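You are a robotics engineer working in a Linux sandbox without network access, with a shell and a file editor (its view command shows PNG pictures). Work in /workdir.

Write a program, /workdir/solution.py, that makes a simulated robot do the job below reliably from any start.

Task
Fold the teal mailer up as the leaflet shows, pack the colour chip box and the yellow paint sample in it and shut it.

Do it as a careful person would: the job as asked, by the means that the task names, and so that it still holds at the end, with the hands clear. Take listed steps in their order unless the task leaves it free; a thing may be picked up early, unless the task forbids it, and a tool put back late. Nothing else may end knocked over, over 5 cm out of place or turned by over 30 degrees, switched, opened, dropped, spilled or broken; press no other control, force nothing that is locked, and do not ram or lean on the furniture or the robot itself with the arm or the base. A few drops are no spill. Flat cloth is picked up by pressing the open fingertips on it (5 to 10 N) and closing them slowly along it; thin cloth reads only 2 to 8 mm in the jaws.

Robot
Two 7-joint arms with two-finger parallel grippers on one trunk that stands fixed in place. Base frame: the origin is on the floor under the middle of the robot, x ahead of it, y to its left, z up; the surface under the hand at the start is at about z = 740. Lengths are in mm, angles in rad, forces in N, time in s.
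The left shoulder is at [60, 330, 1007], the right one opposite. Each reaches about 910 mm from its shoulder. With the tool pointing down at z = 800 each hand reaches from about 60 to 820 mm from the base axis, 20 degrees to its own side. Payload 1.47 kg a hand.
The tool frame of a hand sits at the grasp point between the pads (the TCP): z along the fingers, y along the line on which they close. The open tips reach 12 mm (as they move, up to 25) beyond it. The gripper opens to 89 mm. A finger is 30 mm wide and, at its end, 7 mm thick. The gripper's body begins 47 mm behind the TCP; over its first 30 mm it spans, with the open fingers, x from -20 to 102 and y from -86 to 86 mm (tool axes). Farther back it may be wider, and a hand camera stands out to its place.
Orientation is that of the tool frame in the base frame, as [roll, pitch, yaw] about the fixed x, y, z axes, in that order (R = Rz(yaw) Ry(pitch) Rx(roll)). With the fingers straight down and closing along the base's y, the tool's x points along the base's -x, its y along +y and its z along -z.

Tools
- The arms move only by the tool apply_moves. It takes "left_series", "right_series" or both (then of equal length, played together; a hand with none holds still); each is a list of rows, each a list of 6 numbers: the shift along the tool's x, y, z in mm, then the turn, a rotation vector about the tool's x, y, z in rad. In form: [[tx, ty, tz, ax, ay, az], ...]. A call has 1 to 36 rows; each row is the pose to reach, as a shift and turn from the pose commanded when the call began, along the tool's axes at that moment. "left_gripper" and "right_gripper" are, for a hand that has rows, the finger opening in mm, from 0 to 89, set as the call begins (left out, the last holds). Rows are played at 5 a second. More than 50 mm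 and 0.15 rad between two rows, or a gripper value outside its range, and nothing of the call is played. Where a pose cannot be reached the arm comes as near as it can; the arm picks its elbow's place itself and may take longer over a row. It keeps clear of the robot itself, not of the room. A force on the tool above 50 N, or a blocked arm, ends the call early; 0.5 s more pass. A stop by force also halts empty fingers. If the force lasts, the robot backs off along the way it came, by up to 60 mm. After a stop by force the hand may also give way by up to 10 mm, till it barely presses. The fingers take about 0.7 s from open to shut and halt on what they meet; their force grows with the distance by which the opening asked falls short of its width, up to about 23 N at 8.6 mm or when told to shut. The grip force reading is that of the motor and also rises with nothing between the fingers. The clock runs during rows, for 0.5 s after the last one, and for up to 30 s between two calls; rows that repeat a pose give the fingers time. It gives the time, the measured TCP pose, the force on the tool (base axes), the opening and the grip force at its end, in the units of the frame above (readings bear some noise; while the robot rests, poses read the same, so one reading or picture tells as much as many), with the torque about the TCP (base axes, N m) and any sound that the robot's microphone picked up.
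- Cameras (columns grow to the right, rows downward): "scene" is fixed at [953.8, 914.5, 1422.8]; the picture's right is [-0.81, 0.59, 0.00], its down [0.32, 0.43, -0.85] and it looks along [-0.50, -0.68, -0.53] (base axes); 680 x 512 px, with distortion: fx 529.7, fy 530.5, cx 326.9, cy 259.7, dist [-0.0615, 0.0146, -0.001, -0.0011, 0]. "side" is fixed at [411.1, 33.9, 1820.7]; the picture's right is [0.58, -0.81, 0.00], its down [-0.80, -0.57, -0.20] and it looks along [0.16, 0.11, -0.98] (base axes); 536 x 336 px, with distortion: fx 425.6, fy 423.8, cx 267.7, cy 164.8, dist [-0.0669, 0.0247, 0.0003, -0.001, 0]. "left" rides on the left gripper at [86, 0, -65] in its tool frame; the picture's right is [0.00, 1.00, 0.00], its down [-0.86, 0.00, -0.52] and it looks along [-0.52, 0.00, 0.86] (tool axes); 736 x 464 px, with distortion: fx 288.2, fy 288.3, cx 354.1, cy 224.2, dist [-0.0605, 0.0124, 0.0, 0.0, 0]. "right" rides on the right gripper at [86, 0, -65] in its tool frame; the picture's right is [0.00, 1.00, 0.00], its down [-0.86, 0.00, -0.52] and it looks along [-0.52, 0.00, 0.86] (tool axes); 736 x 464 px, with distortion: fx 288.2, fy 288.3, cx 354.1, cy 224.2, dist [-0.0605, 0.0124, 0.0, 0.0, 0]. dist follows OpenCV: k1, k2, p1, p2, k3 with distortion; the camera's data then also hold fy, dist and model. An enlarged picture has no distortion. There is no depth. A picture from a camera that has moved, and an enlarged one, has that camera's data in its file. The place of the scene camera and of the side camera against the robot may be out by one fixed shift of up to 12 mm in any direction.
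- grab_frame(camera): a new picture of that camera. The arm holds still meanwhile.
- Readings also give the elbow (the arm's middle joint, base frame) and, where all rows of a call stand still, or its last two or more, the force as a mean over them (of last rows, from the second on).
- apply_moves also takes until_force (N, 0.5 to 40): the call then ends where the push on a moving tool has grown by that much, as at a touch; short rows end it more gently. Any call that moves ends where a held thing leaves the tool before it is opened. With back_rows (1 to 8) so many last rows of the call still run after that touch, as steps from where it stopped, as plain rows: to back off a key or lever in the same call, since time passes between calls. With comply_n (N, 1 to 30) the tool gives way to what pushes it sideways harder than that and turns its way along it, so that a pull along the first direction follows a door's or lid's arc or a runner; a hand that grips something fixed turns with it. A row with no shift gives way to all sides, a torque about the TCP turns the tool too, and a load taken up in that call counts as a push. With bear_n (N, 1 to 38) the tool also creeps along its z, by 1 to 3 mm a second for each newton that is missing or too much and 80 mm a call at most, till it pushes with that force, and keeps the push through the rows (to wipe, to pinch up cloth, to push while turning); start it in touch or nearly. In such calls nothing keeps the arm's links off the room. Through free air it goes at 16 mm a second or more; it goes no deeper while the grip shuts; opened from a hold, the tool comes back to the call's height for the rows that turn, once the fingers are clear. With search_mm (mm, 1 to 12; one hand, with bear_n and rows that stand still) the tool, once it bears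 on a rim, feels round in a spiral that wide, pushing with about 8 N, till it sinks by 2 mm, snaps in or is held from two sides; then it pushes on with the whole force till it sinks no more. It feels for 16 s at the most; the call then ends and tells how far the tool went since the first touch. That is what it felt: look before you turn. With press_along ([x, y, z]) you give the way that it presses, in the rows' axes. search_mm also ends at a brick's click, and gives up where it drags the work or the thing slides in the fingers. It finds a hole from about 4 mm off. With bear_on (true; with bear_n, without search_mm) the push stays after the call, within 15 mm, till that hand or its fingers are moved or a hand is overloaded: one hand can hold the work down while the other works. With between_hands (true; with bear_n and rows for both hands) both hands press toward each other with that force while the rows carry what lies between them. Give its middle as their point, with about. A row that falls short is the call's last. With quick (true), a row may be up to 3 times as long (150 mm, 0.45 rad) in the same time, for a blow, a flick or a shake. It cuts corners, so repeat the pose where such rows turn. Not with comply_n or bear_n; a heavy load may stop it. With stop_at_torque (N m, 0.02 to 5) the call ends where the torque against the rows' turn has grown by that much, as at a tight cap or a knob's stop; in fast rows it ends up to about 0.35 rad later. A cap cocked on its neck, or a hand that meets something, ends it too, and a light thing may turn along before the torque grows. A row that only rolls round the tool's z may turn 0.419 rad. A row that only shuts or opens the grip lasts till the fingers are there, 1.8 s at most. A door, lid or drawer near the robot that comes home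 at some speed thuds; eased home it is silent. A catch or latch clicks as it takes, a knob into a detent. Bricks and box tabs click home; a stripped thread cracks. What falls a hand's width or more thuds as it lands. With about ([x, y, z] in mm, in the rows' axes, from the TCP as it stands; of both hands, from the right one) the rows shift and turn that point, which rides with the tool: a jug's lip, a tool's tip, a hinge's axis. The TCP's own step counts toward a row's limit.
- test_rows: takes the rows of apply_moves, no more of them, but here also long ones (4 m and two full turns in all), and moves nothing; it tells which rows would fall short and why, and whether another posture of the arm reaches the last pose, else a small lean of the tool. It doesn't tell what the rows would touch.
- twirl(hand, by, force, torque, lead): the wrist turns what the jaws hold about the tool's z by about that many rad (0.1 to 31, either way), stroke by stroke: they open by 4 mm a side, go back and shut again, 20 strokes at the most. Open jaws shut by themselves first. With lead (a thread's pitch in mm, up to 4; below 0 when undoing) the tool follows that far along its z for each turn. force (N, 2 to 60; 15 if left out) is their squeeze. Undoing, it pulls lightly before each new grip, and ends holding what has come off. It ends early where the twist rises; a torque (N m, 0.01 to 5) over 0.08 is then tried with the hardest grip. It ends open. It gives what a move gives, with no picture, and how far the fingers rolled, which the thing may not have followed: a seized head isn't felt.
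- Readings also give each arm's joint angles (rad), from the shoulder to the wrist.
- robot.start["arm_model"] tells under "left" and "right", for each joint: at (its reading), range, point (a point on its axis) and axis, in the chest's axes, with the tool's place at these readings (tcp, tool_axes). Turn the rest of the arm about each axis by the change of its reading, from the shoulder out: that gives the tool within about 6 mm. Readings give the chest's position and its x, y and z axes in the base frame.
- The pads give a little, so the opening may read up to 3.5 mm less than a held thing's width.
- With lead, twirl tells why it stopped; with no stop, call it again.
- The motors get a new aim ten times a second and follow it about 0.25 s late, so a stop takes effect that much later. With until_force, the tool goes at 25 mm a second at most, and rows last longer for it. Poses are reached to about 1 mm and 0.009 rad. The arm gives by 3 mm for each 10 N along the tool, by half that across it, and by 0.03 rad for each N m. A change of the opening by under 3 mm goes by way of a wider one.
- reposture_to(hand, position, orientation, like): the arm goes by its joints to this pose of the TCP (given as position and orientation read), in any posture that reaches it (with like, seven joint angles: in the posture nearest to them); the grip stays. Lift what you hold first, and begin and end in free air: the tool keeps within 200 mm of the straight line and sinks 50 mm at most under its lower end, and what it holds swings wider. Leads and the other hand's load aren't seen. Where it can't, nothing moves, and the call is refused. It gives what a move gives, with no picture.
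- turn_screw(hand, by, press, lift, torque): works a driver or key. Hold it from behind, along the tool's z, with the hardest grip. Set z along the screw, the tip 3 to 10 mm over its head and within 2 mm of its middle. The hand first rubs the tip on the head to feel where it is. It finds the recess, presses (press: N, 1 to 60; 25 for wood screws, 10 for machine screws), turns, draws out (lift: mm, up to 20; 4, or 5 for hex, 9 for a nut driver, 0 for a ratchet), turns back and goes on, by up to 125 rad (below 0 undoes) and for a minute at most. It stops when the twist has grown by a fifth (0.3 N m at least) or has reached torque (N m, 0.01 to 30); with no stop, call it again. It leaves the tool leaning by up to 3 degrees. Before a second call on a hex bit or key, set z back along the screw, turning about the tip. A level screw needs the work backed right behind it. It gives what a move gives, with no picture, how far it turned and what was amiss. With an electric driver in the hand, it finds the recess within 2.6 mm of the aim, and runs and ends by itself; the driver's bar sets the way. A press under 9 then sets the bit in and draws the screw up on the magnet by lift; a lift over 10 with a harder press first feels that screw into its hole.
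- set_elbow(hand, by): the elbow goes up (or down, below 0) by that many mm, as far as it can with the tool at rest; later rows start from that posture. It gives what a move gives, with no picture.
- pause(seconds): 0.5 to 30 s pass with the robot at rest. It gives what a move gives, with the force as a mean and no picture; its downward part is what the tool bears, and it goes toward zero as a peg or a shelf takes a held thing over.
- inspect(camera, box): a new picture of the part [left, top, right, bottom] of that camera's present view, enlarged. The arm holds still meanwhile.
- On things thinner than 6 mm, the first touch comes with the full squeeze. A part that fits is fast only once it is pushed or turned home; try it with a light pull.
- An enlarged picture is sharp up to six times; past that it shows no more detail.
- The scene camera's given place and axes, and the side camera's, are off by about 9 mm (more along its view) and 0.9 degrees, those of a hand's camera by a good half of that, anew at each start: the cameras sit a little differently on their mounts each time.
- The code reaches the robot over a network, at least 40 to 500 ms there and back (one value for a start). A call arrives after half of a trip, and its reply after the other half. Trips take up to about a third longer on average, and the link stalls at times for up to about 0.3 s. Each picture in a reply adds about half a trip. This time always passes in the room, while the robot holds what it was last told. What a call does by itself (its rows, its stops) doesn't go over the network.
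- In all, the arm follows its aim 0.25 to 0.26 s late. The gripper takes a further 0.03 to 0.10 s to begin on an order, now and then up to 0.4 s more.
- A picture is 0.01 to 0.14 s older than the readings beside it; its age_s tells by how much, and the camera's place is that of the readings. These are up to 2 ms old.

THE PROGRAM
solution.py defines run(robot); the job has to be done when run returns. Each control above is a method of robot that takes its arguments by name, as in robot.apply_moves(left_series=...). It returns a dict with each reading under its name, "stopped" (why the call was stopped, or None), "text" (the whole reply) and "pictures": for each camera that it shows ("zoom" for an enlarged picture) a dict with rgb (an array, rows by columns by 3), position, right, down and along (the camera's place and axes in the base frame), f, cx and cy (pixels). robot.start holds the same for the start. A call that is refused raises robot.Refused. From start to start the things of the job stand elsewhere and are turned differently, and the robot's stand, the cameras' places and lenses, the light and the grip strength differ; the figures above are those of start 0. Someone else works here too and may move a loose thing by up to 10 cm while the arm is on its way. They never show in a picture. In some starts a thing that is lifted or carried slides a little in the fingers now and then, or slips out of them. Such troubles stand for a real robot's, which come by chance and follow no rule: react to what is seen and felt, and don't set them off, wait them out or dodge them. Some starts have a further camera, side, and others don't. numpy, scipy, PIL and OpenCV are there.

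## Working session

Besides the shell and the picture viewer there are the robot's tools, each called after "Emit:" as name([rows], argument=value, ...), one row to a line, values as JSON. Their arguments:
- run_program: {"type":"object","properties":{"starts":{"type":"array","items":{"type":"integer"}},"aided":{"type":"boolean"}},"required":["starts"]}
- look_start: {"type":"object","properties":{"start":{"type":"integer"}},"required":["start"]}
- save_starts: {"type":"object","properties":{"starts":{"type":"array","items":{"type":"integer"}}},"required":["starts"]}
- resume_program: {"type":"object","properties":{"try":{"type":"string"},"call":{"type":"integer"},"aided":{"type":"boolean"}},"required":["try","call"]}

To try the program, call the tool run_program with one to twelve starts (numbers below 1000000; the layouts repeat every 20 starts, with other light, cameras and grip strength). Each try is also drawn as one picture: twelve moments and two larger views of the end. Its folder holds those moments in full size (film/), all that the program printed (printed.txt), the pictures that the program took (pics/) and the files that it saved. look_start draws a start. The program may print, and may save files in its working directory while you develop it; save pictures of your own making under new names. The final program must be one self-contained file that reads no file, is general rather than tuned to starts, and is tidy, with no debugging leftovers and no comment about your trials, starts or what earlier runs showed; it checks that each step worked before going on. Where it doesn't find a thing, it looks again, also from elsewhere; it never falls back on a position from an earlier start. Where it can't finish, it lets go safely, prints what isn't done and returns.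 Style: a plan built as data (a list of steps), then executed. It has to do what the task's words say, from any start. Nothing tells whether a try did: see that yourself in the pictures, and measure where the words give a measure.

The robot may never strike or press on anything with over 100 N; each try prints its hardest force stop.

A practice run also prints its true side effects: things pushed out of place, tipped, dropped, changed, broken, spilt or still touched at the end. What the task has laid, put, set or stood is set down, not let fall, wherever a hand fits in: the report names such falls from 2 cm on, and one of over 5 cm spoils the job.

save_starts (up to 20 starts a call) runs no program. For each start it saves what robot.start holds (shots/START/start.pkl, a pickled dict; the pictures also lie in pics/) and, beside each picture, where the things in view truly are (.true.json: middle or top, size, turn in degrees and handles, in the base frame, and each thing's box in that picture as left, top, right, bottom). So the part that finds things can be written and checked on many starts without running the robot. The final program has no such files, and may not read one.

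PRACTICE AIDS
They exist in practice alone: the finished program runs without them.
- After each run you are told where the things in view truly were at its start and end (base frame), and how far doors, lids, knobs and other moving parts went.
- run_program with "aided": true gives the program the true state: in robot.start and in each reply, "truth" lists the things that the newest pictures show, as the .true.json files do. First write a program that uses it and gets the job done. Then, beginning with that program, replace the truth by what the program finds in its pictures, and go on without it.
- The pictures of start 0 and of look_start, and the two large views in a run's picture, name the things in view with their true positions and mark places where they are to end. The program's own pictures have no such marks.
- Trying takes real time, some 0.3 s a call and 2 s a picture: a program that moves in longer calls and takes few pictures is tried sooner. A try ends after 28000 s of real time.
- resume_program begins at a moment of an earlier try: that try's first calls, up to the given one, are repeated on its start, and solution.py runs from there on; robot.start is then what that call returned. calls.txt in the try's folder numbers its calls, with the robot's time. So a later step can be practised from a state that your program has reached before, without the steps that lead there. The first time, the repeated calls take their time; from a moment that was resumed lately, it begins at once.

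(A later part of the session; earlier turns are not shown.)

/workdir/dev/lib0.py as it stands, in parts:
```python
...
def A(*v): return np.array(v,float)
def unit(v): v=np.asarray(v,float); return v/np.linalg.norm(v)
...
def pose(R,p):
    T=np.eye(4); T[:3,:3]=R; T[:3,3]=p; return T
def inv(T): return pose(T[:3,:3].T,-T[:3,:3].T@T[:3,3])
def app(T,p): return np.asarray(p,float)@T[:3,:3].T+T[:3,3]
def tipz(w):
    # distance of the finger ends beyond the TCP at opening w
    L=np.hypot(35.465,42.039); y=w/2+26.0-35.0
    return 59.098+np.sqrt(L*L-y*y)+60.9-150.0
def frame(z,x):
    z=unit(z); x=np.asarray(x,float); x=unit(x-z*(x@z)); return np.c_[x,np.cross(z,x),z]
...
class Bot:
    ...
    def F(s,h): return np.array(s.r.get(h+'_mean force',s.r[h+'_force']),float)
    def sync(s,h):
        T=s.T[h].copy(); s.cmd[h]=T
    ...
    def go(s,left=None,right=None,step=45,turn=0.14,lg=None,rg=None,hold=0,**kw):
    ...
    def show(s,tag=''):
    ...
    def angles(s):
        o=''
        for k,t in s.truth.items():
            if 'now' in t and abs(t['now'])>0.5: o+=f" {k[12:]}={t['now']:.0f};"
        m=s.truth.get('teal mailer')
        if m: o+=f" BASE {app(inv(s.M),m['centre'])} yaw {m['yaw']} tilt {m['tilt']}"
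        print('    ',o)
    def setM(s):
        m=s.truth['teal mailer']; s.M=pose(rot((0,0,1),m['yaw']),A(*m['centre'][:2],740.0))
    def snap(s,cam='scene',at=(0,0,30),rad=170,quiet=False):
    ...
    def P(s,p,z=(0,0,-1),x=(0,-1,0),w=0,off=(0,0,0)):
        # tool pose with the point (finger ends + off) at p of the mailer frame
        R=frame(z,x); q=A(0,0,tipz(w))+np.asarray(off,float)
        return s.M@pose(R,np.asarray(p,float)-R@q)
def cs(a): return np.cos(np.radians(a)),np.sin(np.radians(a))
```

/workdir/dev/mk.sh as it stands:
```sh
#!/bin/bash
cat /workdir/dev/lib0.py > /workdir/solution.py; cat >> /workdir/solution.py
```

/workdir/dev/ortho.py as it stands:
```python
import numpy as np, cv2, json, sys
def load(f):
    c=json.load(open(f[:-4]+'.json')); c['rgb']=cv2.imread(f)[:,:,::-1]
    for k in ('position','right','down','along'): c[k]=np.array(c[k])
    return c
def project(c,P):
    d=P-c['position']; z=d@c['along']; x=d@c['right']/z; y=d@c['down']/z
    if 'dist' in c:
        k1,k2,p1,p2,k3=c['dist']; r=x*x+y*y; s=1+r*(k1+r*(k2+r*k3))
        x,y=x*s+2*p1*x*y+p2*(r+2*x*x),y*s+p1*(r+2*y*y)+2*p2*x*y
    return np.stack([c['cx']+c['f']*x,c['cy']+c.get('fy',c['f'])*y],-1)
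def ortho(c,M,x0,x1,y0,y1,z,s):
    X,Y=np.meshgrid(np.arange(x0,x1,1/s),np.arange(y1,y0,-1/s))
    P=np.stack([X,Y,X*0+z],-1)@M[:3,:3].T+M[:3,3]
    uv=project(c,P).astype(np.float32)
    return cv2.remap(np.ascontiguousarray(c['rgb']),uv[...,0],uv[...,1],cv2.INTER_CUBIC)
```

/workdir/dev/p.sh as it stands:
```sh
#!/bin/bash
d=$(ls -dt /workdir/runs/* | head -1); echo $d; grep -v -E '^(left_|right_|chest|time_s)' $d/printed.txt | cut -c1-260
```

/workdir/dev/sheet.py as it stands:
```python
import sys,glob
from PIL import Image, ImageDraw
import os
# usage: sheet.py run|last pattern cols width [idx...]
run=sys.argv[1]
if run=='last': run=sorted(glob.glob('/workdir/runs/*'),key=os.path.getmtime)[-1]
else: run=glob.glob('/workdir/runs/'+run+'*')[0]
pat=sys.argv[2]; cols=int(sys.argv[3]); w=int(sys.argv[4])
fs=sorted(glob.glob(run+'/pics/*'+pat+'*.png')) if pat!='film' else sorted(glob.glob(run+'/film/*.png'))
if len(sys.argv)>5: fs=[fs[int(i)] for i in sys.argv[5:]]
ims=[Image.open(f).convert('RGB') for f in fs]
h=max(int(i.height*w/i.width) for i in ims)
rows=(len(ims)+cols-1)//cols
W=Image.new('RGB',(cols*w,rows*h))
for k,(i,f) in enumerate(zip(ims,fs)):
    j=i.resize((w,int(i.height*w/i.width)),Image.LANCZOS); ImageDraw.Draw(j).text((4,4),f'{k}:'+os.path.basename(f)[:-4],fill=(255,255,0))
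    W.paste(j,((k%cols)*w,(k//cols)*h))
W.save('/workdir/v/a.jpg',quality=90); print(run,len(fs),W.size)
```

Emit:
run_program(starts=[9], aided=true)

```text
start 9: the program ran to its end; ended at 105 s after 39 calls; force stops 0; side effects: sample box left side is still touched; sample box left inner is still touched; picture: runs/008_start9/film.png
truly, at the start (base frame, mm): teal mailer middle [504.0, 56.0, 741.0], turned -100.0 degrees; colour chip box middle [534.0, -185.0, 748.0], turned -107.0 degrees; teal mailer inside top [508.0, 55.0, 743.0], turned -100.0 degrees; yellow paint sample middle [611.0, 310.0, 750.0], turned 91.0 degrees; teal mailer left inner wall middle [536.0, 231.0, 741.0], turned to -0.0 degrees (shut 90.0, open 0.0); teal mailer left wall top middle [531.0, 199.0, 741.0], turned to -0.0 degrees (shut 90.0, open 0.0); teal mailer left front ear middle [445.0, 171.0, 741.0], turned to -0.0 degrees (shut 90.0, open 0.0); teal mailer right inner wall middle [472.0, -119.0, 741.0], turned to -0.0 degrees (shut 90.0, open 0.0); teal mailer left outer wall middle [525.0, 167.0, 741.0], turned to -0.0 degrees (shut 90.0, open 0.0); teal mailer right wall top middle [478.0, -87.0, 741.0], turned to -0.0 degrees (shut 90.0, open 0.0); teal mailer right outer wall middle [484.0, -55.0, 741.0], turned to -0.0 degrees (shut 90.0, open 0.0); teal mailer right front ear middle [407.0, -30.0, 741.0], turned to -0.0 degrees (shut 90.0, open 0.0); teal mailer right back ear middle [564.0, -59.0, 741.0], turned to 0.0 degrees (shut 90.0, open 0.0); teal mailer left back ear middle [601.0, 142.0, 741.0], turned to 0.0 degrees (shut 90.0, open 0.0); teal mailer front wall middle [425.0, 71.0, 741.0], turned to 0.0 degrees (shut 90.0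, open 0.0); teal mailer right lid wing middle [645.0, -65.0, 741.0], turned to 0.0 degrees (shut 90.0, open 0.0)
truly, at the end (base frame, mm): teal mailer middle [507.0, 55.0, 742.0], turned -100.0 degrees; colour chip box middle [534.0, -185.0, 748.0], turned -107.0 degrees; teal mailer inside top [511.0, 55.0, 743.0], turned -100.0 degrees; yellow paint sample middle [611.0, 310.0, 750.0], turned 91.0 degrees; teal mailer left wall top middle [532.0, 199.0, 741.0], turned to 0.0 degrees (shut 90.0, open 0.0); teal mailer left inner wall middle [537.0, 231.0, 741.0], turned to -0.0 degrees (shut 90.0, open 0.0); teal mailer left outer wall middle [526.0, 167.0, 741.0], turned to 0.0 degrees (shut 90.0, open 0.0); teal mailer front wall middle [428.0, 69.0, 742.0], turned to 0.7 degrees (shut 90.0, open 0.0); teal mailer right front ear middle [411.0, -32.0, 742.0], turned to 0.0 degrees (shut 90.0, open 0.0); teal mailer left front ear middle [446.0, 170.0, 742.0], turned to 0.9 degrees (shut 90.0, open 0.0); teal mailer left back ear middle [603.0, 143.0, 742.0], turned to 0.9 degrees (shut 90.0, open 0.0); teal mailer right outer wall middle [488.0, -56.0, 742.0], turned to -0.1 degrees (shut 90.0, open 0.0); teal mailer right wall top middle [483.0, -88.0, 742.0], turned to 0.0 degrees (shut 90.0, open 0.0); teal mailer back wall middle [587.0, 42.0, 742.0], turned to 0.0 degrees (shut 90.0, open 0.0); teal mailer left lid wing middle [681.0, 120.0, 742.0], turned to 1.1 degrees (shut 90.0, open 0.0); teal mailer right inner wall middle [477.0, -120.0, 742.0], turned to 0.0 degrees (shut 90.0, open 0.0)
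truly, parts that move: teal mailer left inner wall turns from 90 (shut) to 0 (open) degrees: -0 at the start, -0 to -0 on the way, -0 at the end; teal mailer left wall top turns from 90 (shut) to 0 (open) degrees: -0 at the start, -0 to -0 on the way, 0 at the end; teal mailer left front ear turns from 90 (shut) to 0 (open) degrees: -0 at the start, -0 to 1.8 on the way, 0.9 at the end; teal mailer right inner wall turns from 90 (shut) to 0 (open) degrees: -0 at the start, -0 to 0.1 on the way, 0 at the end; teal mailer left outer wall turns from 90 (shut) to 0 (open) degrees: -0 at the start, -0 to 2.1 on the way, 0 at the end; teal mailer right wall top turns from 90 (shut) to 0 (open) degrees: -0 at the start, -0 to -0 on the way, 0 at the end; teal mailer right outer wall turns from 90 (shut) to 0 (open) degrees: -0 at the start, -0.2 to -0 on the way, -0.1 at the end; teal mailer right front ear turns from 90 (shut) to 0 (open) degrees: -0 at the start, -0 to -0 on the way, 0 at the end
 -0.  -0. ] F[ 0.3 -0.1  0.1] w0.0
      front wall=1; left front ear=1; left back ear=1; left lid wing=1; BASE [0.5 3.1 2. ] yaw -100.0 tilt 0
      left front ear=1; left back ear=1; front wall=1; left lid wing=1; BASE [0.5 3.1 2. ] yaw -100.0 tilt 0
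[f75] t=25.2 | L tip[-149.9    2.     2.8] e[0.1 1.9 6.2] F[-0.2 -2.4 12.4] w81.7 | R tip[ 40.8 -80.3  48.2] e[0.9 0.1 0.8] F[-0.   0.2 -0. ] w0.0
      front wall=1; left front ear=1; left back ear=1; left lid wing=1; BASE [0.5 3.1 2. ] yaw -100.0 tilt 0
      front wall=1; left front ear=1; left back ear=1; left lid wing=1; BASE [0.5 3.1 2. ] yaw -100.0 tilt 0
[f90] t=33.4 | L tip[-149.9    1.9    2.8] e[0.1 1.9 6.2] F[ 0.4 -2.3 12.7] w81.7 | R tip[ 40.  -68.8  48.8] e[ 0.1 -0.7 -0.7] F[0.1 0.1 0.1] w0.0
      front wall=1; left front ear=1; left back ear=1; left lid wing=1; BASE [0.5 3.1 2. ] yaw -100.0 tilt 0
      front wall=1; left front ear=1; left back ear=1; left lid wing=1; BASE [0.5 3.1 2. ] yaw -100.0 tilt 0
[f110] t=42.5 | L tip[-149.9    1.9    2.8] e[0.1 1.9 6.2] F[ 0.5 -2.1 12.4] w81.7 | R tip[ 40.4 -52.1  47. ] e[ 0.4 -0.5 -0.1] F[-0.1 -0.  -0.1] w0.0
      front wall=1; left front ear=1; left back ear=1; BASE [0.5 3.1 2. ] yaw -100.0 tilt 0
      front wall=1; left front ear=1; left back ear=1; left lid wing=1; BASE [0.5 3.1 2. ] yaw -100.0 tilt 0
[f130] t=52.9 | L tip[-149.9    2.     2.8] e[0.1 2.  6.2] F[ 0.3 -2.  12.5] w81.7 | R tip[ 40.7 -36.7  38.8] e[ 0.8  0.2 -0.4] F[-0.4 -0.1 -0.1] w0.0
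      front wall=1; left front ear=1; left back ear=1; BASE [0.5 3.1 2. ] yaw -100.0 tilt 0
      front wall=1; left front ear=1; left back ear=1; left lid wing=1; BASE [0.5 3.1 2. ] yaw -100.0 tilt 0
[f150] t=64.5 | L tip[-149.8    2.1    2.8] e[0.2 2.  6.2] F[ 0.4 -1.8 12.4] w81.7 | R tip[ 40.5 -26.2  26.5] e[ 0.5 -0.4 -0.3] F[ 0.1 -0.2  0.1] w0.0
      front wall=1; left front ear=1; left back ear=1; BASE [0.5 3.1 2. ] yaw -100.0 tilt 0
      front wall=1; left front ear=1; left back ear=1; left lid wing=1; BASE [0.5 3.1 2. ] yaw -100.0 tilt 0
[f170] t=77.3 | L tip[-149.9    2.2    2.8] e[0.2 2.1 6.2] F[ 0.3 -1.7 12.2] w81.7 | R tip[ 40.6 -19.6  11. ] e[ 0.7 -0.  -0.3] F[-0.  -0.1 -0. ] w0.0
      front wall=1; left front ear=1; left back ear=1; BASE [0.5 3.1 2. ] yaw -100.0 tilt 0
      front wall=1; left front ear=1; left back ear=1; left lid wing=1; BASE [0.5 3.1 2. ] yaw -100.0 tilt 0
      front wall=1; left front ear=1; left back ear=1; left lid wing=1; BASE [0.5 3.1 2. ] yaw -100.0 tilt 0
```

```bash
cd /workdir; dev/p.sh | head -9
```

```text
/workdir/runs/008_start9
[down] t=6.3 | L tip[-149.5    0.4    3. ] e[0.6 0.3 6.4] F[-0.3 -3.5 12.4] w81.9 | R tip[  39.7 -128.5    0.1] e[-0.2 -0.3  0.4] F[-0.2 -0.3  0.6] w0.0
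[in] t=7.9 | L tip[-149.6    0.6    3. ] e[0.5 0.4 6.4] F[-0.4 -3.  12.6] w81.9 | R tip[  40.2 -124.7    0.2] e[ 0.2 -1.7  0.5] F[ 0.4 -3.   2.8] w0.0
[a10] t=9.7 | L tip[-149.7    1.5    2.6] e[0.3 1.3 6.2] F[-0.2 -1.9 11.8] w81.3 | R tip[  40.5 -122.4    9.2] e[ 0.5 -0.3 -0.2] F[ 1.  -2.1 -0.5] w0.0
[a20] t=11.5 | L tip[-150.     1.8    2.7] e[0.  1.8 6.1] F[ 0.6 -2.6 12.8] w81.7 | R tip[  39.7 -119.5   19.2] e[-0.3 -0.   0.3] F[-0.1 -0.   0.2] w0.0
[a30] t=13.3 | L tip[-150.     1.8    2.7] e[0.  1.8 6.1] F[ 0.7 -2.4 13. ] w81.7 | R tip[  40.2 -116.1   27.4] e[ 0.2 -0.7 -0.4] F[-0.   0.2  0.2] w0.0
[a45] t=15.3 | L tip[-150.     1.8    2.7] e[0.  1.8 6.1] F[ 0.1 -2.1 13.2] w81.7 | R tip[  40.4 -106.8   39.4] e[ 0.4 -0.4 -0.1] F[-0.  -0.1  0.1] w0.0
[a60] t=17.4 | L tip[-150.     1.8    2.7] e[0.  1.8 6.1] F[ 0.5 -2.3 12.9] w81.7 | R tip[ 40.5 -94.8  48.4] e[ 0.6 -0.  -0. ] F[ 0.3 -0.1  0.1] w0.0
      front wall=1; left front ear=1; left back ear=1; left lid wing=1; BASE [0.5 3.1 2. ] yaw -100.0 tilt 0
```

```bash
cd /workdir; dev/mk.sh <<'EOF'
def run(robot):
    b=Bot(robot); b.setM()
    L=lambda z: b.P((-150,0,z),x=(0,-1,0),w=80)
    R=lambda y,z,x=10+25: b.P((x,y-15,z),x=(0,-1,0))
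    b.go(left=L(60),right=R(-115,60),lg=80,rg=0)
    b.go(left=L(8),right=R(-115,5)); b.sync('left'); b.sync('right')
    b.go(left=L(-6),right=R(-113,0.2),hold=2); b.show('down')
    b.go(right=R(-109,0.2),hold=2); b.show('in')
    def edge(a):
        c,s=cs(a); return R(-51.5-57.5*c,0.2+57.5*s)
    def face(a,r=48):
        c,s=cs(a); return R(-51.5-r*c-1.5*s,1.5+r*s-1.5*c)
    b.go(right=[edge(0)]*5+[edge(k) for k in range(3,55,3)],bear_n=2.5,press_along=[-1,0,0]); b.show('lift'); b.sync('right')
    b.snap(at=(0,-60,20))
    b.go(right=R(-120,45),hold=2); b.snap(at=(0,-60,20))
    b.go(right=[R(-120,6)]+[R(-105,6)])
    for a in (75,90,110,130,150,170):
        b.go(right=[face(k) for k in range(20,a+1,5)],hold=3); print(a,(inv(b.M)[:3,:3]@b.F('right'))); b.snap(at=(0,-60,20))
        b.go(right=[face(k) for k in range(a,19,-10)],hold=2); b.snap(at=(0,-60,20))
    robot.pause(seconds=20); b.snap(at=(0,-60,20))
EOF
sed -i "s/abs(t\['now'\])>0.5/abs(t['now'])>2/" dev/lib0.py solution.py
```

```text
(no output)
```

Emit:
run_program(starts=[9], aided=true)

```text
start 9: the program ran to its end; ended at 107 s after 35 calls; force stops 0; side effects: sample box left side is still touched; sample box left inner is still touched; picture: runs/009_start9/film.png
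truly, at the start (base frame, mm): teal mailer middle [504.0, 56.0, 741.0], turned -100.0 degrees; colour chip box middle [534.0, -185.0, 748.0], turned -107.0 degrees; teal mailer inside top [508.0, 55.0, 743.0], turned -100.0 degrees; yellow paint sample middle [611.0, 310.0, 750.0], turned 91.0 degrees; teal mailer left inner wall middle [536.0, 231.0, 741.0], turned to -0.0 degrees (shut 90.0, open 0.0); teal mailer left wall top middle [531.0, 199.0, 741.0], turned to -0.0 degrees (shut 90.0, open 0.0); teal mailer left front ear middle [445.0, 171.0, 741.0], turned to -0.0 degrees (shut 90.0, open 0.0); teal mailer right inner wall middle [472.0, -119.0, 741.0], turned to -0.0 degrees (shut 90.0, open 0.0); teal mailer left outer wall middle [525.0, 167.0, 741.0], turned to -0.0 degrees (shut 90.0, open 0.0); teal mailer right wall top middle [478.0, -87.0, 741.0], turned to -0.0 degrees (shut 90.0, open 0.0); teal mailer right outer wall middle [484.0, -55.0, 741.0], turned to -0.0 degrees (shut 90.0, open 0.0); teal mailer right front ear middle [407.0, -30.0, 741.0], turned to -0.0 degrees (shut 90.0, open 0.0); teal mailer right back ear middle [564.0, -59.0, 741.0], turned to 0.0 degrees (shut 90.0, open 0.0); teal mailer left back ear middle [601.0, 142.0, 741.0], turned to 0.0 degrees (shut 90.0, open 0.0); teal mailer front wall middle [425.0, 71.0, 741.0], turned to 0.0 degrees (shut 90.0, open 0.0); teal mailer right lid wing middle [645.0, -65.0, 741.0], turned to 0.0 degrees (shut 90.0, open 0.0)
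truly, at the end (base frame, mm): teal mailer middle [508.0, 55.0, 742.0], turned -100.0 degrees; colour chip box middle [534.0, -185.0, 748.0], turned -107.0 degrees; teal mailer inside top [512.0, 55.0, 743.0], turned -100.0 degrees; yellow paint sample middle [611.0, 310.0, 750.0], turned 91.0 degrees; teal mailer left wall top middle [533.0, 199.0, 741.0], turned to 0.1 degrees (shut 90.0, open 0.0); teal mailer left inner wall middle [538.0, 231.0, 741.0], turned to -0.1 degrees (shut 90.0, open 0.0); teal mailer left outer wall middle [527.0, 167.0, 741.0], turned to 0.0 degrees (shut 90.0, open 0.0); teal mailer front wall middle [428.0, 69.0, 742.0], turned to 0.6 degrees (shut 90.0, open 0.0); teal mailer right front ear middle [412.0, -32.0, 742.0], turned to -0.0 degrees (shut 90.0, open 0.0); teal mailer left front ear middle [447.0, 170.0, 742.0], turned to 0.7 degrees (shut 90.0, open 0.0); teal mailer left back ear middle [604.0, 143.0, 742.0], turned to 0.7 degrees (shut 90.0, open 0.0); teal mailer right outer wall middle [489.0, -56.0, 742.0], turned to -0.1 degrees (shut 90.0, open 0.0); teal mailer right wall top middle [483.0, -88.0, 742.0], turned to -0.0 degrees (shut 90.0, open 0.0); teal mailer back wall middle [588.0, 42.0, 742.0], turned to 0.0 degrees (shut 90.0, open 0.0); teal mailer left lid wing middle [682.0, 120.0, 742.0], turned to 1.0 degrees (shut 90.0, open 0.0); teal mailer right inner wall middle [478.0, -120.0, 742.0], turned to -0.0 degrees (shut 90.0, open 0.0)
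truly, parts that move: teal mailer left inner wall turns from 90 (shut) to 0 (open) degrees: -0 at the start, -0.1 to -0 on the way, -0.1 at the end; teal mailer left wall top turns from 90 (shut) to 0 (open) degrees: -0 at the start, -0 to 0.1 on the way, 0.1 at the end; teal mailer left front ear turns from 90 (shut) to 0 (open) degrees: -0 at the start, -0 to 0.8 on the way, 0.7 at the end; teal mailer right inner wall turns from 90 (shut) to 0 (open) degrees: -0 at the start, -0.1 to -0 on the way, -0 at the end; teal mailer left outer wall turns from 90 (shut) to 0 (open) degrees: -0 at the start, -0 to 0.2 on the way, 0 at the end; teal mailer right wall top turns from 90 (shut) to 0 (open) degrees: -0 at the start, -0.1 to -0 on the way, -0 at the end; teal mailer right outer wall turns from 90 (shut) to 0 (open) degrees: -0 at the start, -0.3 to -0 on the way, -0.1 at the end; teal mailer right front ear turns from 90 (shut) to 0 (open) degrees: -0 at the start, -0 to -0 on the way, -0 at the end
[down] t=6.5 | L tip[-148.8    0.8    2.8] e[1.3 0.7 8. ] F[-0.1 -4.8 16.8] w82.3 | R tip[  36.7 -128.4    0.4] e[ 1.6 -0.5  0.2] F[-0.  0.  0.] w0.0
[in] t=8.1 | L tip[-148.8    1.     2.8] e[1.3 0.9 8. ] F[-0.1 -4.9 18. ] w82.3 | R tip[  36.5 -124.2    0.6] e[ 1.4 -0.3  0.4] F[-0.1 -0.5  0.2] w0.0
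[lift] t=13.8 | L tip[-148.9    2.6    2.5] e[1.2 2.5 8. ] F[-0.  -3.3 16.7] w81.5 | R tip[ 35.8 -91.   46.9] e[0.8 9.2 0.2] F[-0.3  0.   0.7] w0.0
      BASE [0.3 4.1 2. ] yaw -100.0 tilt 0
      BASE [0.3 4.1 2. ] yaw -100.0 tilt 0
75 [-0.   0.  -0.2]
      BASE [0.3 4.1 2. ] yaw -100.0 tilt 0
      BASE [0.3 4.1 2. ] yaw -100.0 tilt 0
90 [-0.1  0.1 -0.1]
      BASE [0.3 4.1 2. ] yaw -100.0 tilt 0
      BASE [0.3 4.1 2. ] yaw -100.0 tilt 0
110 [-0.  -0.2  0.1]
      BASE [0.3 4.1 2. ] yaw -100.0 tilt 0
      BASE [0.3 4.1 2. ] yaw -100.0 tilt 0
130 [-0.2  0.2 -0. ]
      BASE [0.3 4.1 2. ] yaw -100.0 tilt 0
      BASE [0.3 4.1 2. ] yaw -100.0 tilt 0
150 [ 0.3 -0.1 -0.3]
      BASE [0.3 4.1 2. ] yaw -100.0 tilt 0
      BASE [0.3 4.1 2. ] yaw -100.0 tilt 0
170 [-0.  -0.4 -0. ]
      BASE [0.3 4.1 2. ] yaw -100.0 tilt 0
      BASE [0.3 4.1 2. ] yaw -100.0 tilt 0
      BASE [0.3 4.1 2. ] yaw -100.0 tilt 0
```

```bash
cd /workdir; cat >> dev/lib0.py <<'EOF'
def brief(b,h,tag,part=None,at=(0,0,20)):
    I=inv(b.M); w=b.r[h+'_gripper_width']; tip=app(b.T[h],(0,0,tipz(max(w,0))))
    o=f"{tag} {app(I,tip)} F{np.round(I[:3,:3]@b.F(h),2).tolist()}"
    if part:
        b.snap(at=at,quiet=True)
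        for p in part.split(','):
            t=b.truth.get('teal mailer '+p); o+=f" {p}={t['now'] if t else '?'}"
    print(o)
EOF
dev/mk.sh <<'EOF'
def run(robot):
    b=Bot(robot); b.setM()
    L=lambda z: b.P((-30,40,z),z=(0.5,-0.1,-1),x=(0,-1,0),off=(0,4,0))
    R=lambda y,z,x=-30: b.P((x,y-15,z),x=(0,-1,0))
    b.go(left=L(60),right=R(-115,60),lg=0,rg=0)
    b.go(left=L(8),right=R(-115,5)); b.sync('left'); b.sync('right')
    b.go(left=L(-6),right=R(-113,0),hold=2); b.show('down')
    def edge(a,r=54.5):
        c,s=cs(a); return R(-51.5-r*c,r*s)
    def face(a,r=48):
        c,s=cs(a); return R(-51.5-r*c-1.5*s,1.5+r*s-1.5*c)
    b.go(right=edge(0),step=3,hold=2); b.show('in')
    for a in (4,8,12,16,20,30,40,50):
        b.go(right=edge(a),step=4,hold=2); brief(b,'right',a,'front wall',(0,-60,20))
    b.go(right=R(-120,45),hold=2); brief(b,'right','off','front wall',(0,-60,20))
    b.go(right=[R(-120,6)]+[R(-105,6)])
    for a in (75,90,110,130,150):
        b.go(right=[face(k) for k in range(20,a+1,5)],hold=3); brief(b,'right',a,'front wall',(0,-60,20))
        b.go(right=[face(k) for k in range(a,19,-10)],hold=2); brief(b,'right','off','front wall',(0,-60,20))
    robot.pause(seconds=20); brief(b,'right','off','front wall',(0,-60,20))
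EOF
```

```text
(no output)
```

Emit:
run_program(starts=[9], aided=true)

```text
start 9: the program ran to its end; ended at 107 s after 45 calls; force stops 0; side effects: sample box is still touched; sample box back is still touched; picture: runs/010_start9/film.png
truly, at the start (base frame, mm): teal mailer middle [504.0, 56.0, 741.0], turned -100.0 degrees; colour chip box middle [534.0, -185.0, 748.0], turned -107.0 degrees; teal mailer inside top [508.0, 55.0, 743.0], turned -100.0 degrees; yellow paint sample middle [611.0, 310.0, 750.0], turned 91.0 degrees; teal mailer left inner wall middle [536.0, 231.0, 741.0], turned to -0.0 degrees (shut 90.0, open 0.0); teal mailer left wall top middle [531.0, 199.0, 741.0], turned to -0.0 degrees (shut 90.0, open 0.0); teal mailer left front ear middle [445.0, 171.0, 741.0], turned to -0.0 degrees (shut 90.0, open 0.0); teal mailer right inner wall middle [472.0, -119.0, 741.0], turned to -0.0 degrees (shut 90.0, open 0.0); teal mailer left outer wall middle [525.0, 167.0, 741.0], turned to -0.0 degrees (shut 90.0, open 0.0); teal mailer right wall top middle [478.0, -87.0, 741.0], turned to -0.0 degrees (shut 90.0, open 0.0); teal mailer right outer wall middle [484.0, -55.0, 741.0], turned to -0.0 degrees (shut 90.0, open 0.0); teal mailer right front ear middle [407.0, -30.0, 741.0], turned to -0.0 degrees (shut 90.0, open 0.0); teal mailer right back ear middle [564.0, -59.0, 741.0], turned to 0.0 degrees (shut 90.0, open 0.0); teal mailer left back ear middle [601.0, 142.0, 741.0], turned to 0.0 degrees (shut 90.0, open 0.0); teal mailer front wall middle [425.0, 71.0, 741.0], turned to 0.0 degrees (shut 90.0, open 0.0); teal mailer right lid wing middle [645.0, -65.0, 741.0], turned to 0.0 degrees (shut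 90.0, open 0.0)
truly, at the end (base frame, mm): teal mailer middle [510.0, 56.0, 742.0], turned -101.0 degrees; colour chip box middle [534.0, -185.0, 748.0], turned -107.0 degrees; teal mailer inside top [514.0, 55.0, 743.0], turned -101.0 degrees; yellow paint sample middle [611.0, 310.0, 750.0], turned 91.0 degrees; teal mailer front wall middle [446.0, 69.0, 767.0], turned to 60.1 degrees (shut 90.0, open 0.0); teal mailer back wall middle [590.0, 40.0, 741.0], turned to 0.0 degrees (shut 90.0, open 0.0); teal mailer left back ear middle [609.0, 141.0, 742.0], turned to 0.1 degrees (shut 90.0, open 0.0); teal mailer left outer wall middle [533.0, 167.0, 742.0], turned to 0.6 degrees (shut 90.0, open 0.0); teal mailer left front ear middle [466.0, 169.0, 766.0], turned to -0.0 degrees (shut 90.0, open 0.0); teal mailer left wall top middle [539.0, 199.0, 742.0], turned to -0.0 degrees (shut 90.0, open 0.0); teal mailer lid middle [668.0, 24.0, 742.0], turned to 0.0 degrees (shut 90.0, open 0.0); teal mailer left lid wing middle [686.0, 116.0, 742.0], turned to 0.0 degrees (shut 90.0, open 0.0); teal mailer right front ear middle [426.0, -32.0, 766.0], turned to -0.0 degrees (shut 90.0, open 0.0); teal mailer left inner wall middle [546.0, 230.0, 743.0], turned to -0.0 degrees (shut 90.0, open 0.0); teal mailer right back ear middle [568.0, -60.0, 742.0], turned to 0.1 degrees (shut 90.0, open 0.0); teal mailer right outer wall middle [488.0, -55.0, 742.0], turned to 0.6 degrees (shut 90.0, open 0.0)
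truly, parts that move: teal mailer left inner wall turns from 90 (shut) to 0 (open) degrees: -0 at the start, -0 to -0 on the way, -0 at the end; teal mailer left wall top turns from 90 (shut) to 0 (open) degrees: -0 at the start, -0 to -0 on the way, -0 at the end; teal mailer left front ear turns from 90 (shut) to 0 (open) degrees: -0 at the start, -0 to -0 on the way, -0 at the end; teal mailer right inner wall turns from 90 (shut) to 0 (open) degrees: -0 at the start, -0 to -0 on the way, -0 at the end; teal mailer left outer wall turns from 90 (shut) to 0 (open) degrees: -0 at the start, -0 to 0.9 on the way, 0.6 at the end; teal mailer right wall top turns from 90 (shut) to 0 (open) degrees: -0 at the start, -0 to -0 on the way, -0 at the end; teal mailer right outer wall turns from 90 (shut) to 0 (open) degrees: -0 at the start, -0 to 0.7 on the way, 0.6 at the end; teal mailer right front ear turns from 90 (shut) to 0 (open) degrees: -0 at the start, -0 to -0 on the way, -0 at the end
[down] t=6.3 | L tip[-26.   41.3   4.9] e[0.4 1.1 9.1] F[-2.9 -5.1 17.5] w0.0 | R tip[ -29.2 -128.6    0.4] e[ 0.8 -0.6  0.4] F[-0.3  0.  -0.1] w0.0
[in] t=8.4 | L tip[-25.9  41.5   4.9] e[0.4 1.2 9.1] F[-2.6 -3.  16.7] w0.0 | R tip[ -29.7 -123.4    0.2] e[ 0.3 -2.4  0.2] F[ 0.7 -3.1  2.9] w0.0
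4 [ -29.5 -123.1    2.6] F[-0.6, -3.45, 0.04] front wall=0.0
8 [ -29.4 -123.     6.1] F[0.1, -3.16, -0.66] front wall=0.6
12 [ -29.3 -123.     8.8] F[0.5, -3.23, -0.59] front wall=1.8
16 [ -29.2 -122.3   12.3] F[-0.02, -3.76, -0.71] front wall=3.1
20 [ -29.2 -122.1   15.6] F[0.3, -5.52, -0.67] front wall=4.4
30 [ -29.  -120.5   24.1] F[1.49, -8.44, -0.9] front wall=8.4
40 [ -29.6 -117.    32. ] F[0.92, -10.93, -0.12] front wall=13.9
50 [ -30.1 -108.8   40.5] F[-0.03, -9.27, 1.83] front wall=34.8
off [ -29.  -134.8   44.2] F[-0.47, -0.5, -0.11] front wall=12.8
75 [-30.3 -83.7  47.4] F[0.22, -3.84, 1.84] front wall=69.0
off [ -29.1 -111.2   19.6] F[-0.07, -0.05, -0.08] front wall=35.4
90 [-28.8 -68.5  49.5] F[-0.85, -2.6, 0.52] front wall=82.2
off [ -28.9 -112.5   15.7] F[0.11, -0.02, -0.05] front wall=43.2
110 [-31.1 -57.7  48. ] F[2.33, -10.95, 4.35] front wall=94.3
off [ -29.2 -112.8   16.1] F[-0.12, -0.24, -0.14] front wall=51.3
130 [-36.9 -50.9  44.3] F[2.27, -22.43, 12.11] front wall=101.9
off [ -28.6 -112.5   15.7] F[0.02, 0.1, -0.13] front wall=56.9
150 [-43.7 -46.   40.2] F[5.47, -33.28, 25.17] front wall=105.3
off [ -28.9 -112.5   15.7] F[-0.07, 0.07, 0.22] front wall=60.1
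off [ -28.9 -112.5   15.7] F[-0.07, 0.07, 0.22] front wall=60.1
```

```bash
cd /workdir
dev/mk.sh <<'EOF'
def run(robot):
    b=Bot(robot); c=b.cam
    p=A(520,-130,900)
    al=unit(p-c['position']); rt=unit(np.cross(al,(0,0,1))); dn=np.cross(al,rt)
    print(al,rt,dn)
    b.go(left=pose(b.T['left'][:3,:3],A(450,400,1050)))
    for x,ws in ((-rt if rt[0]>0 else rt,(0,)),(al,(0,45,89))):
        b.go(right=pose(frame(dn,x),p))
        for w in ws:
            b.go(rg=w,hold=5); 
            b.M=np.eye(4); b.snap(at=app(b.T['right'],(0,0,-100)),rad=200,quiet=True)
            pickle.dump(b.T['right'],open(f'T{b.n}.pkl','wb')); b.n+=1
EOF
```

```text
(no output)
```

Emit:
run_program(starts=[9])

```text
start 9: the program ran to its end; ended at 22 s after 11 calls; force stops 0; side effects: none; picture: runs/011_start9/film.png
truly, at the start (base frame, mm): teal mailer middle [504.0, 56.0, 741.0], turned -100.0 degrees; colour chip box middle [534.0, -185.0, 748.0], turned -107.0 degrees; teal mailer inside top [508.0, 55.0, 743.0], turned -100.0 degrees; yellow paint sample middle [611.0, 310.0, 750.0], turned 91.0 degrees; teal mailer left inner wall middle [536.0, 231.0, 741.0], turned to -0.0 degrees (shut 90.0, open 0.0); teal mailer left wall top middle [531.0, 199.0, 741.0], turned to -0.0 degrees (shut 90.0, open 0.0); teal mailer left front ear middle [445.0, 171.0, 741.0], turned to -0.0 degrees (shut 90.0, open 0.0); teal mailer right inner wall middle [472.0, -119.0, 741.0], turned to -0.0 degrees (shut 90.0, open 0.0); teal mailer left outer wall middle [525.0, 167.0, 741.0], turned to -0.0 degrees (shut 90.0, open 0.0); teal mailer right wall top middle [478.0, -87.0, 741.0], turned to -0.0 degrees (shut 90.0, open 0.0); teal mailer right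 outer wall middle [484.0, -55.0, 741.0], turned to -0.0 degrees (shut 90.0, open 0.0); teal mailer right front ear middle [407.0, -30.0, 741.0], turned to -0.0 degrees (shut 90.0, open 0.0); teal mailer right back ear middle [564.0, -59.0, 741.0], turned to 0.0 degrees (shut 90.0, open 0.0); teal mailer left back ear middle [601.0, 142.0, 741.0], turned to 0.0 degrees (shut 90.0, open 0.0); teal mailer front wall middle [425.0, 71.0, 741.0], turned to 0.0 degrees (shut 90.0, open 0.0); teal mailer right lid wing middle [645.0, -65.0, 741.0], turned to 0.0 degrees (shut 90.0, open 0.0)
truly, at the end (base frame, mm): teal mailer middle [504.0, 56.0, 741.0], turned -100.0 degrees; colour chip box middle [534.0, -185.0, 748.0], turned -107.0 degrees; teal mailer inside top [508.0, 55.0, 743.0], turned -100.0 degrees; yellow paint sample middle [611.0, 310.0, 750.0], turned 91.0 degrees; teal mailer right inner wall middle [472.0, -119.0, 741.0], turned to -0.0 degrees (shut 90.0, open 0.0); teal mailer right wall top middle [478.0, -87.0, 741.0], turned to -0.0 degrees (shut 90.0, open 0.0); teal mailer right back ear middle [564.0, -59.0, 741.0], turned to 0.0 degrees (shut 90.0, open 0.0); teal mailer right outer wall middle [484.0, -55.0, 741.0], turned to -0.0 degrees (shut 90.0, open 0.0); teal mailer right lid wing middle [645.0, -65.0, 741.0], turned to 0.0 degrees (shut 90.0, open 0.0); teal mailer right front ear middle [407.0, -30.0, 741.0], turned to -0.0 degrees (shut 90.0, open 0.0); teal mailer back wall middle [584.0, 41.0, 741.0], turned to -0.0 degrees (shut 90.0, open 0.0); teal mailer lid middle [662.0, 27.0, 741.0], turned to -0.0 degrees (shut 90.0, open 0.0); teal mailer front wall middle [425.0, 71.0, 741.0], turned to 0.0 degrees (shut 90.0, open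 0.0); teal mailer tuck flap middle [736.0, 13.0, 741.0], turned to -0.0 degrees (shut 90.0, open 0.0); teal mailer left back ear middle [601.0, 142.0, 741.0], turned to 0.0 degrees (shut 90.0, open 0.0); teal mailer left lid wing middle [679.0, 119.0, 741.0], turned to 0.0 degrees (shut 90.0, open 0.0)
truly, parts that move: teal mailer left inner wall turns from 90 (shut) to 0 (open) degrees: -0 at the start, -0 to -0 on the way, -0 at the end; teal mailer left wall top turns from 90 (shut) to 0 (open) degrees: -0 at the start, -0 to -0 on the way, -0 at the end; teal mailer left front ear turns from 90 (shut) to 0 (open) degrees: -0 at the start, -0 to -0 on the way, -0 at the end; teal mailer right inner wall turns from 90 (shut) to 0 (open) degrees: -0 at the start, -0 to -0 on the way, -0 at the end; teal mailer left outer wall turns from 90 (shut) to 0 (open) degrees: -0 at the start, -0 to -0 on the way, -0 at the end; teal mailer right wall top turns from 90 (shut) to 0 (open) degrees: -0 at the start, -0 to -0 on the way, -0 at the end; teal mailer right outer wall turns from 90 (shut) to 0 (open) degrees: -0 at the start, -0 to -0 on the way, -0 at the end; teal mailer right front ear turns from 90 (shut) to 0 (open) degrees: -0 at the start, -0 to -0 on the way, -0 at the end
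[-0.4  0.3 -0.9] [ 0.6  0.8 -0. ] [ 0.7 -0.5 -0.5]
```

```bash
cd /workdir; python3 - <<'EOF'
import sys,glob; sys.path.insert(0,'dev')
from ortho import *
from lib0 import *
fs=sorted(glob.glob('runs/011_start9/pics/*zoom.png')); out=[]
for i,f in enumerate(fs):
    T=pickle.load(open(f'runs/011_start9/T{i}.pkl','rb')); c=load(f)
    R=T[:3,:3]; ax=R[:,0] if i==0 else R[:,1]
    M=pose(np.c_[ax,-R[:,2],np.cross(ax,-R[:,2])],T[:3,3]); s=3
    box=(-80,120,-40,200) if i==0 else (-100,100,-40,200)
    im=ortho(c,M,*box,0,s).copy()
    im=(255*(im/255.)**0.55).astype(np.uint8)
    for x in range(box[0],box[1],20):
        cv2.line(im,((x-box[0])*s,0),((x-box[0])*s,2000),(255,0,0),1); cv2.putText(im,str(x),((x-box[0])*s+2,12),0,.4,(0,0,255))
    for y in range(box[2],box[3],20):
        cv2.line(im,(0,(box[3]-y)*s),(2000,(box[3]-y)*s),(255,0,0),1); cv2.putText(im,str(-y),(2,(box[3]-y)*s-2),0,.4,(0,0,255))
    out.append(im)
cv2.imwrite('v/a.jpg',np.vstack([np.hstack(out[:2]),np.hstack(out[2:])])[:,:,::-1])
EOF
```

```text
(no output)
```

View /workdir/v/a.jpg

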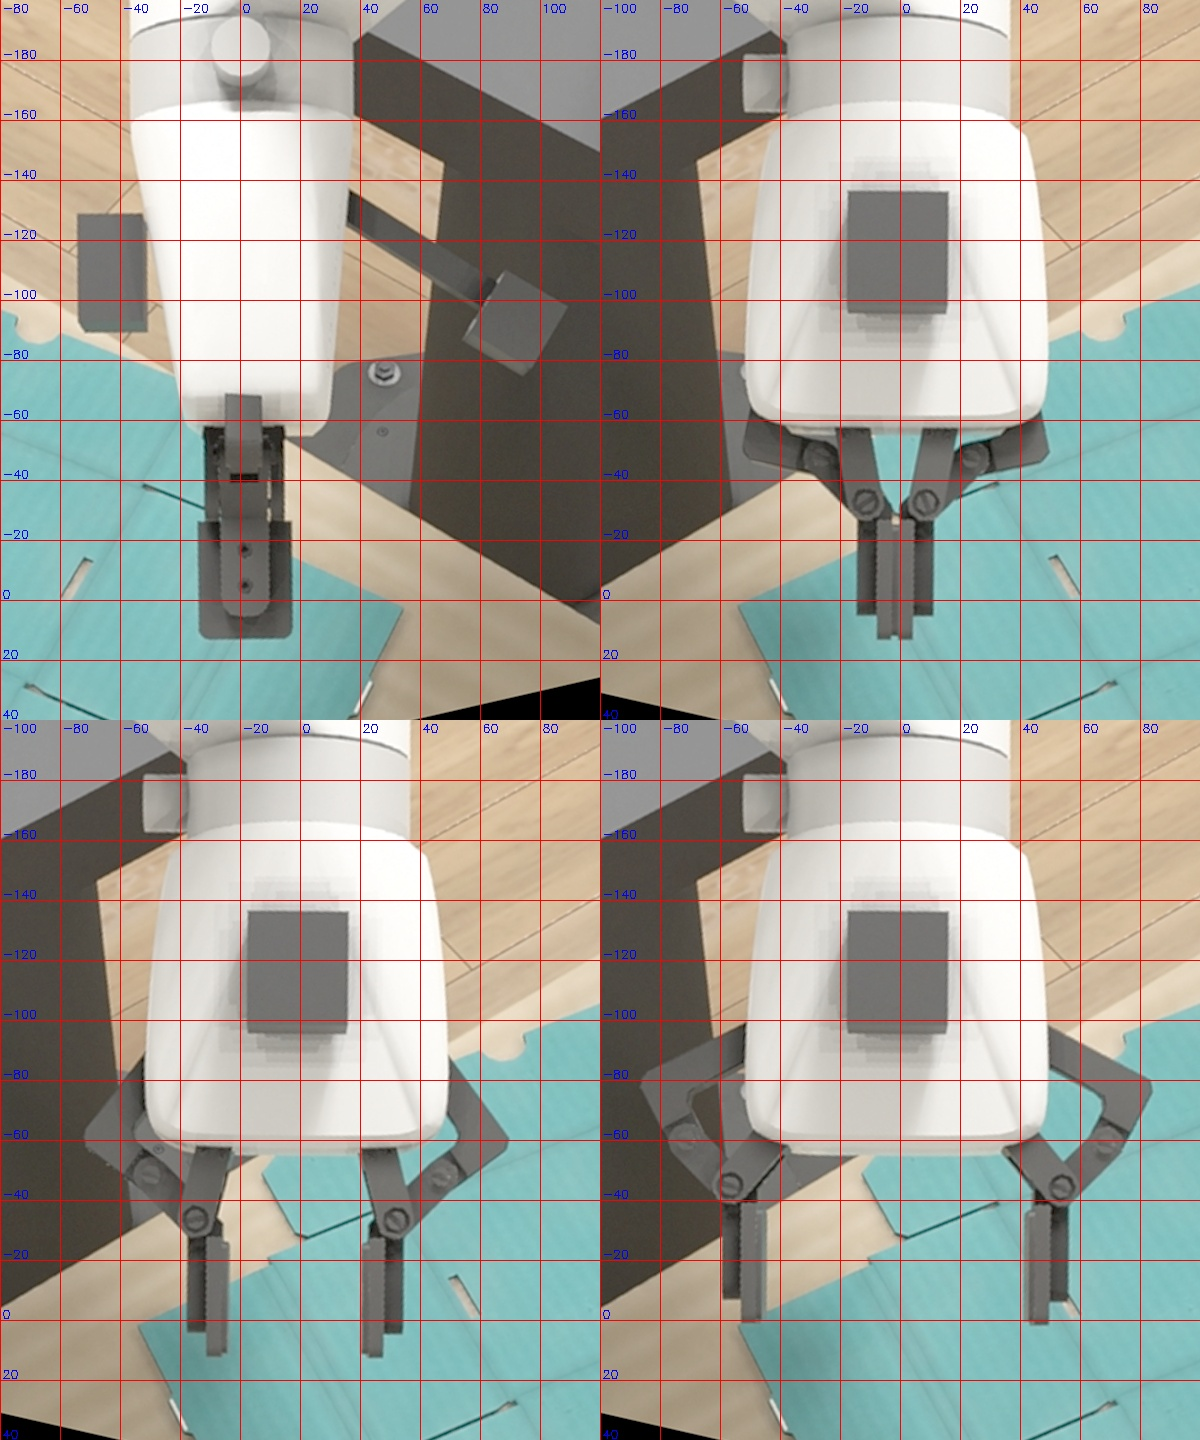

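```bash
cd /workdir
python3 - <<'EOF'
import sys,glob,os; sys.path.insert(0,'dev')
from ortho import *
from lib0 import *
out=[]
M=pose(np.array([[0,1,0],[-1,0,0],[0,0,1.]]),(0,0,740))
for s in range(20):
    f=f'shots/{s}/pics/000_side.png'
    if not os.path.exists(f): f=f'shots/{s}/pics/000_scene.png'
    c=load(f); k=0.34
    im=ortho(c,M,-600,600,250,1050,0,k).copy()
    for y in range(300,1050,100): cv2.line(im,(0,int((1050-y)*k)),(2000,int((1050-y)*k)),(255,0,0) if y in(400,800) else (255,255,0),1)
    cv2.line(im,(int(600*k),0),(int(600*k),999),(255,255,0),1)
    cv2.putText(im,str(s)+f[-8:-4],(2,14),0,.5,(0,0,255),2)
    out.append(im)
cv2.imwrite('v/a.jpg',np.vstack([np.hstack(out[i:i+4]) for i in range(0,20,4)])[:,:,::-1])
EOF
```

```text
(no output)
```

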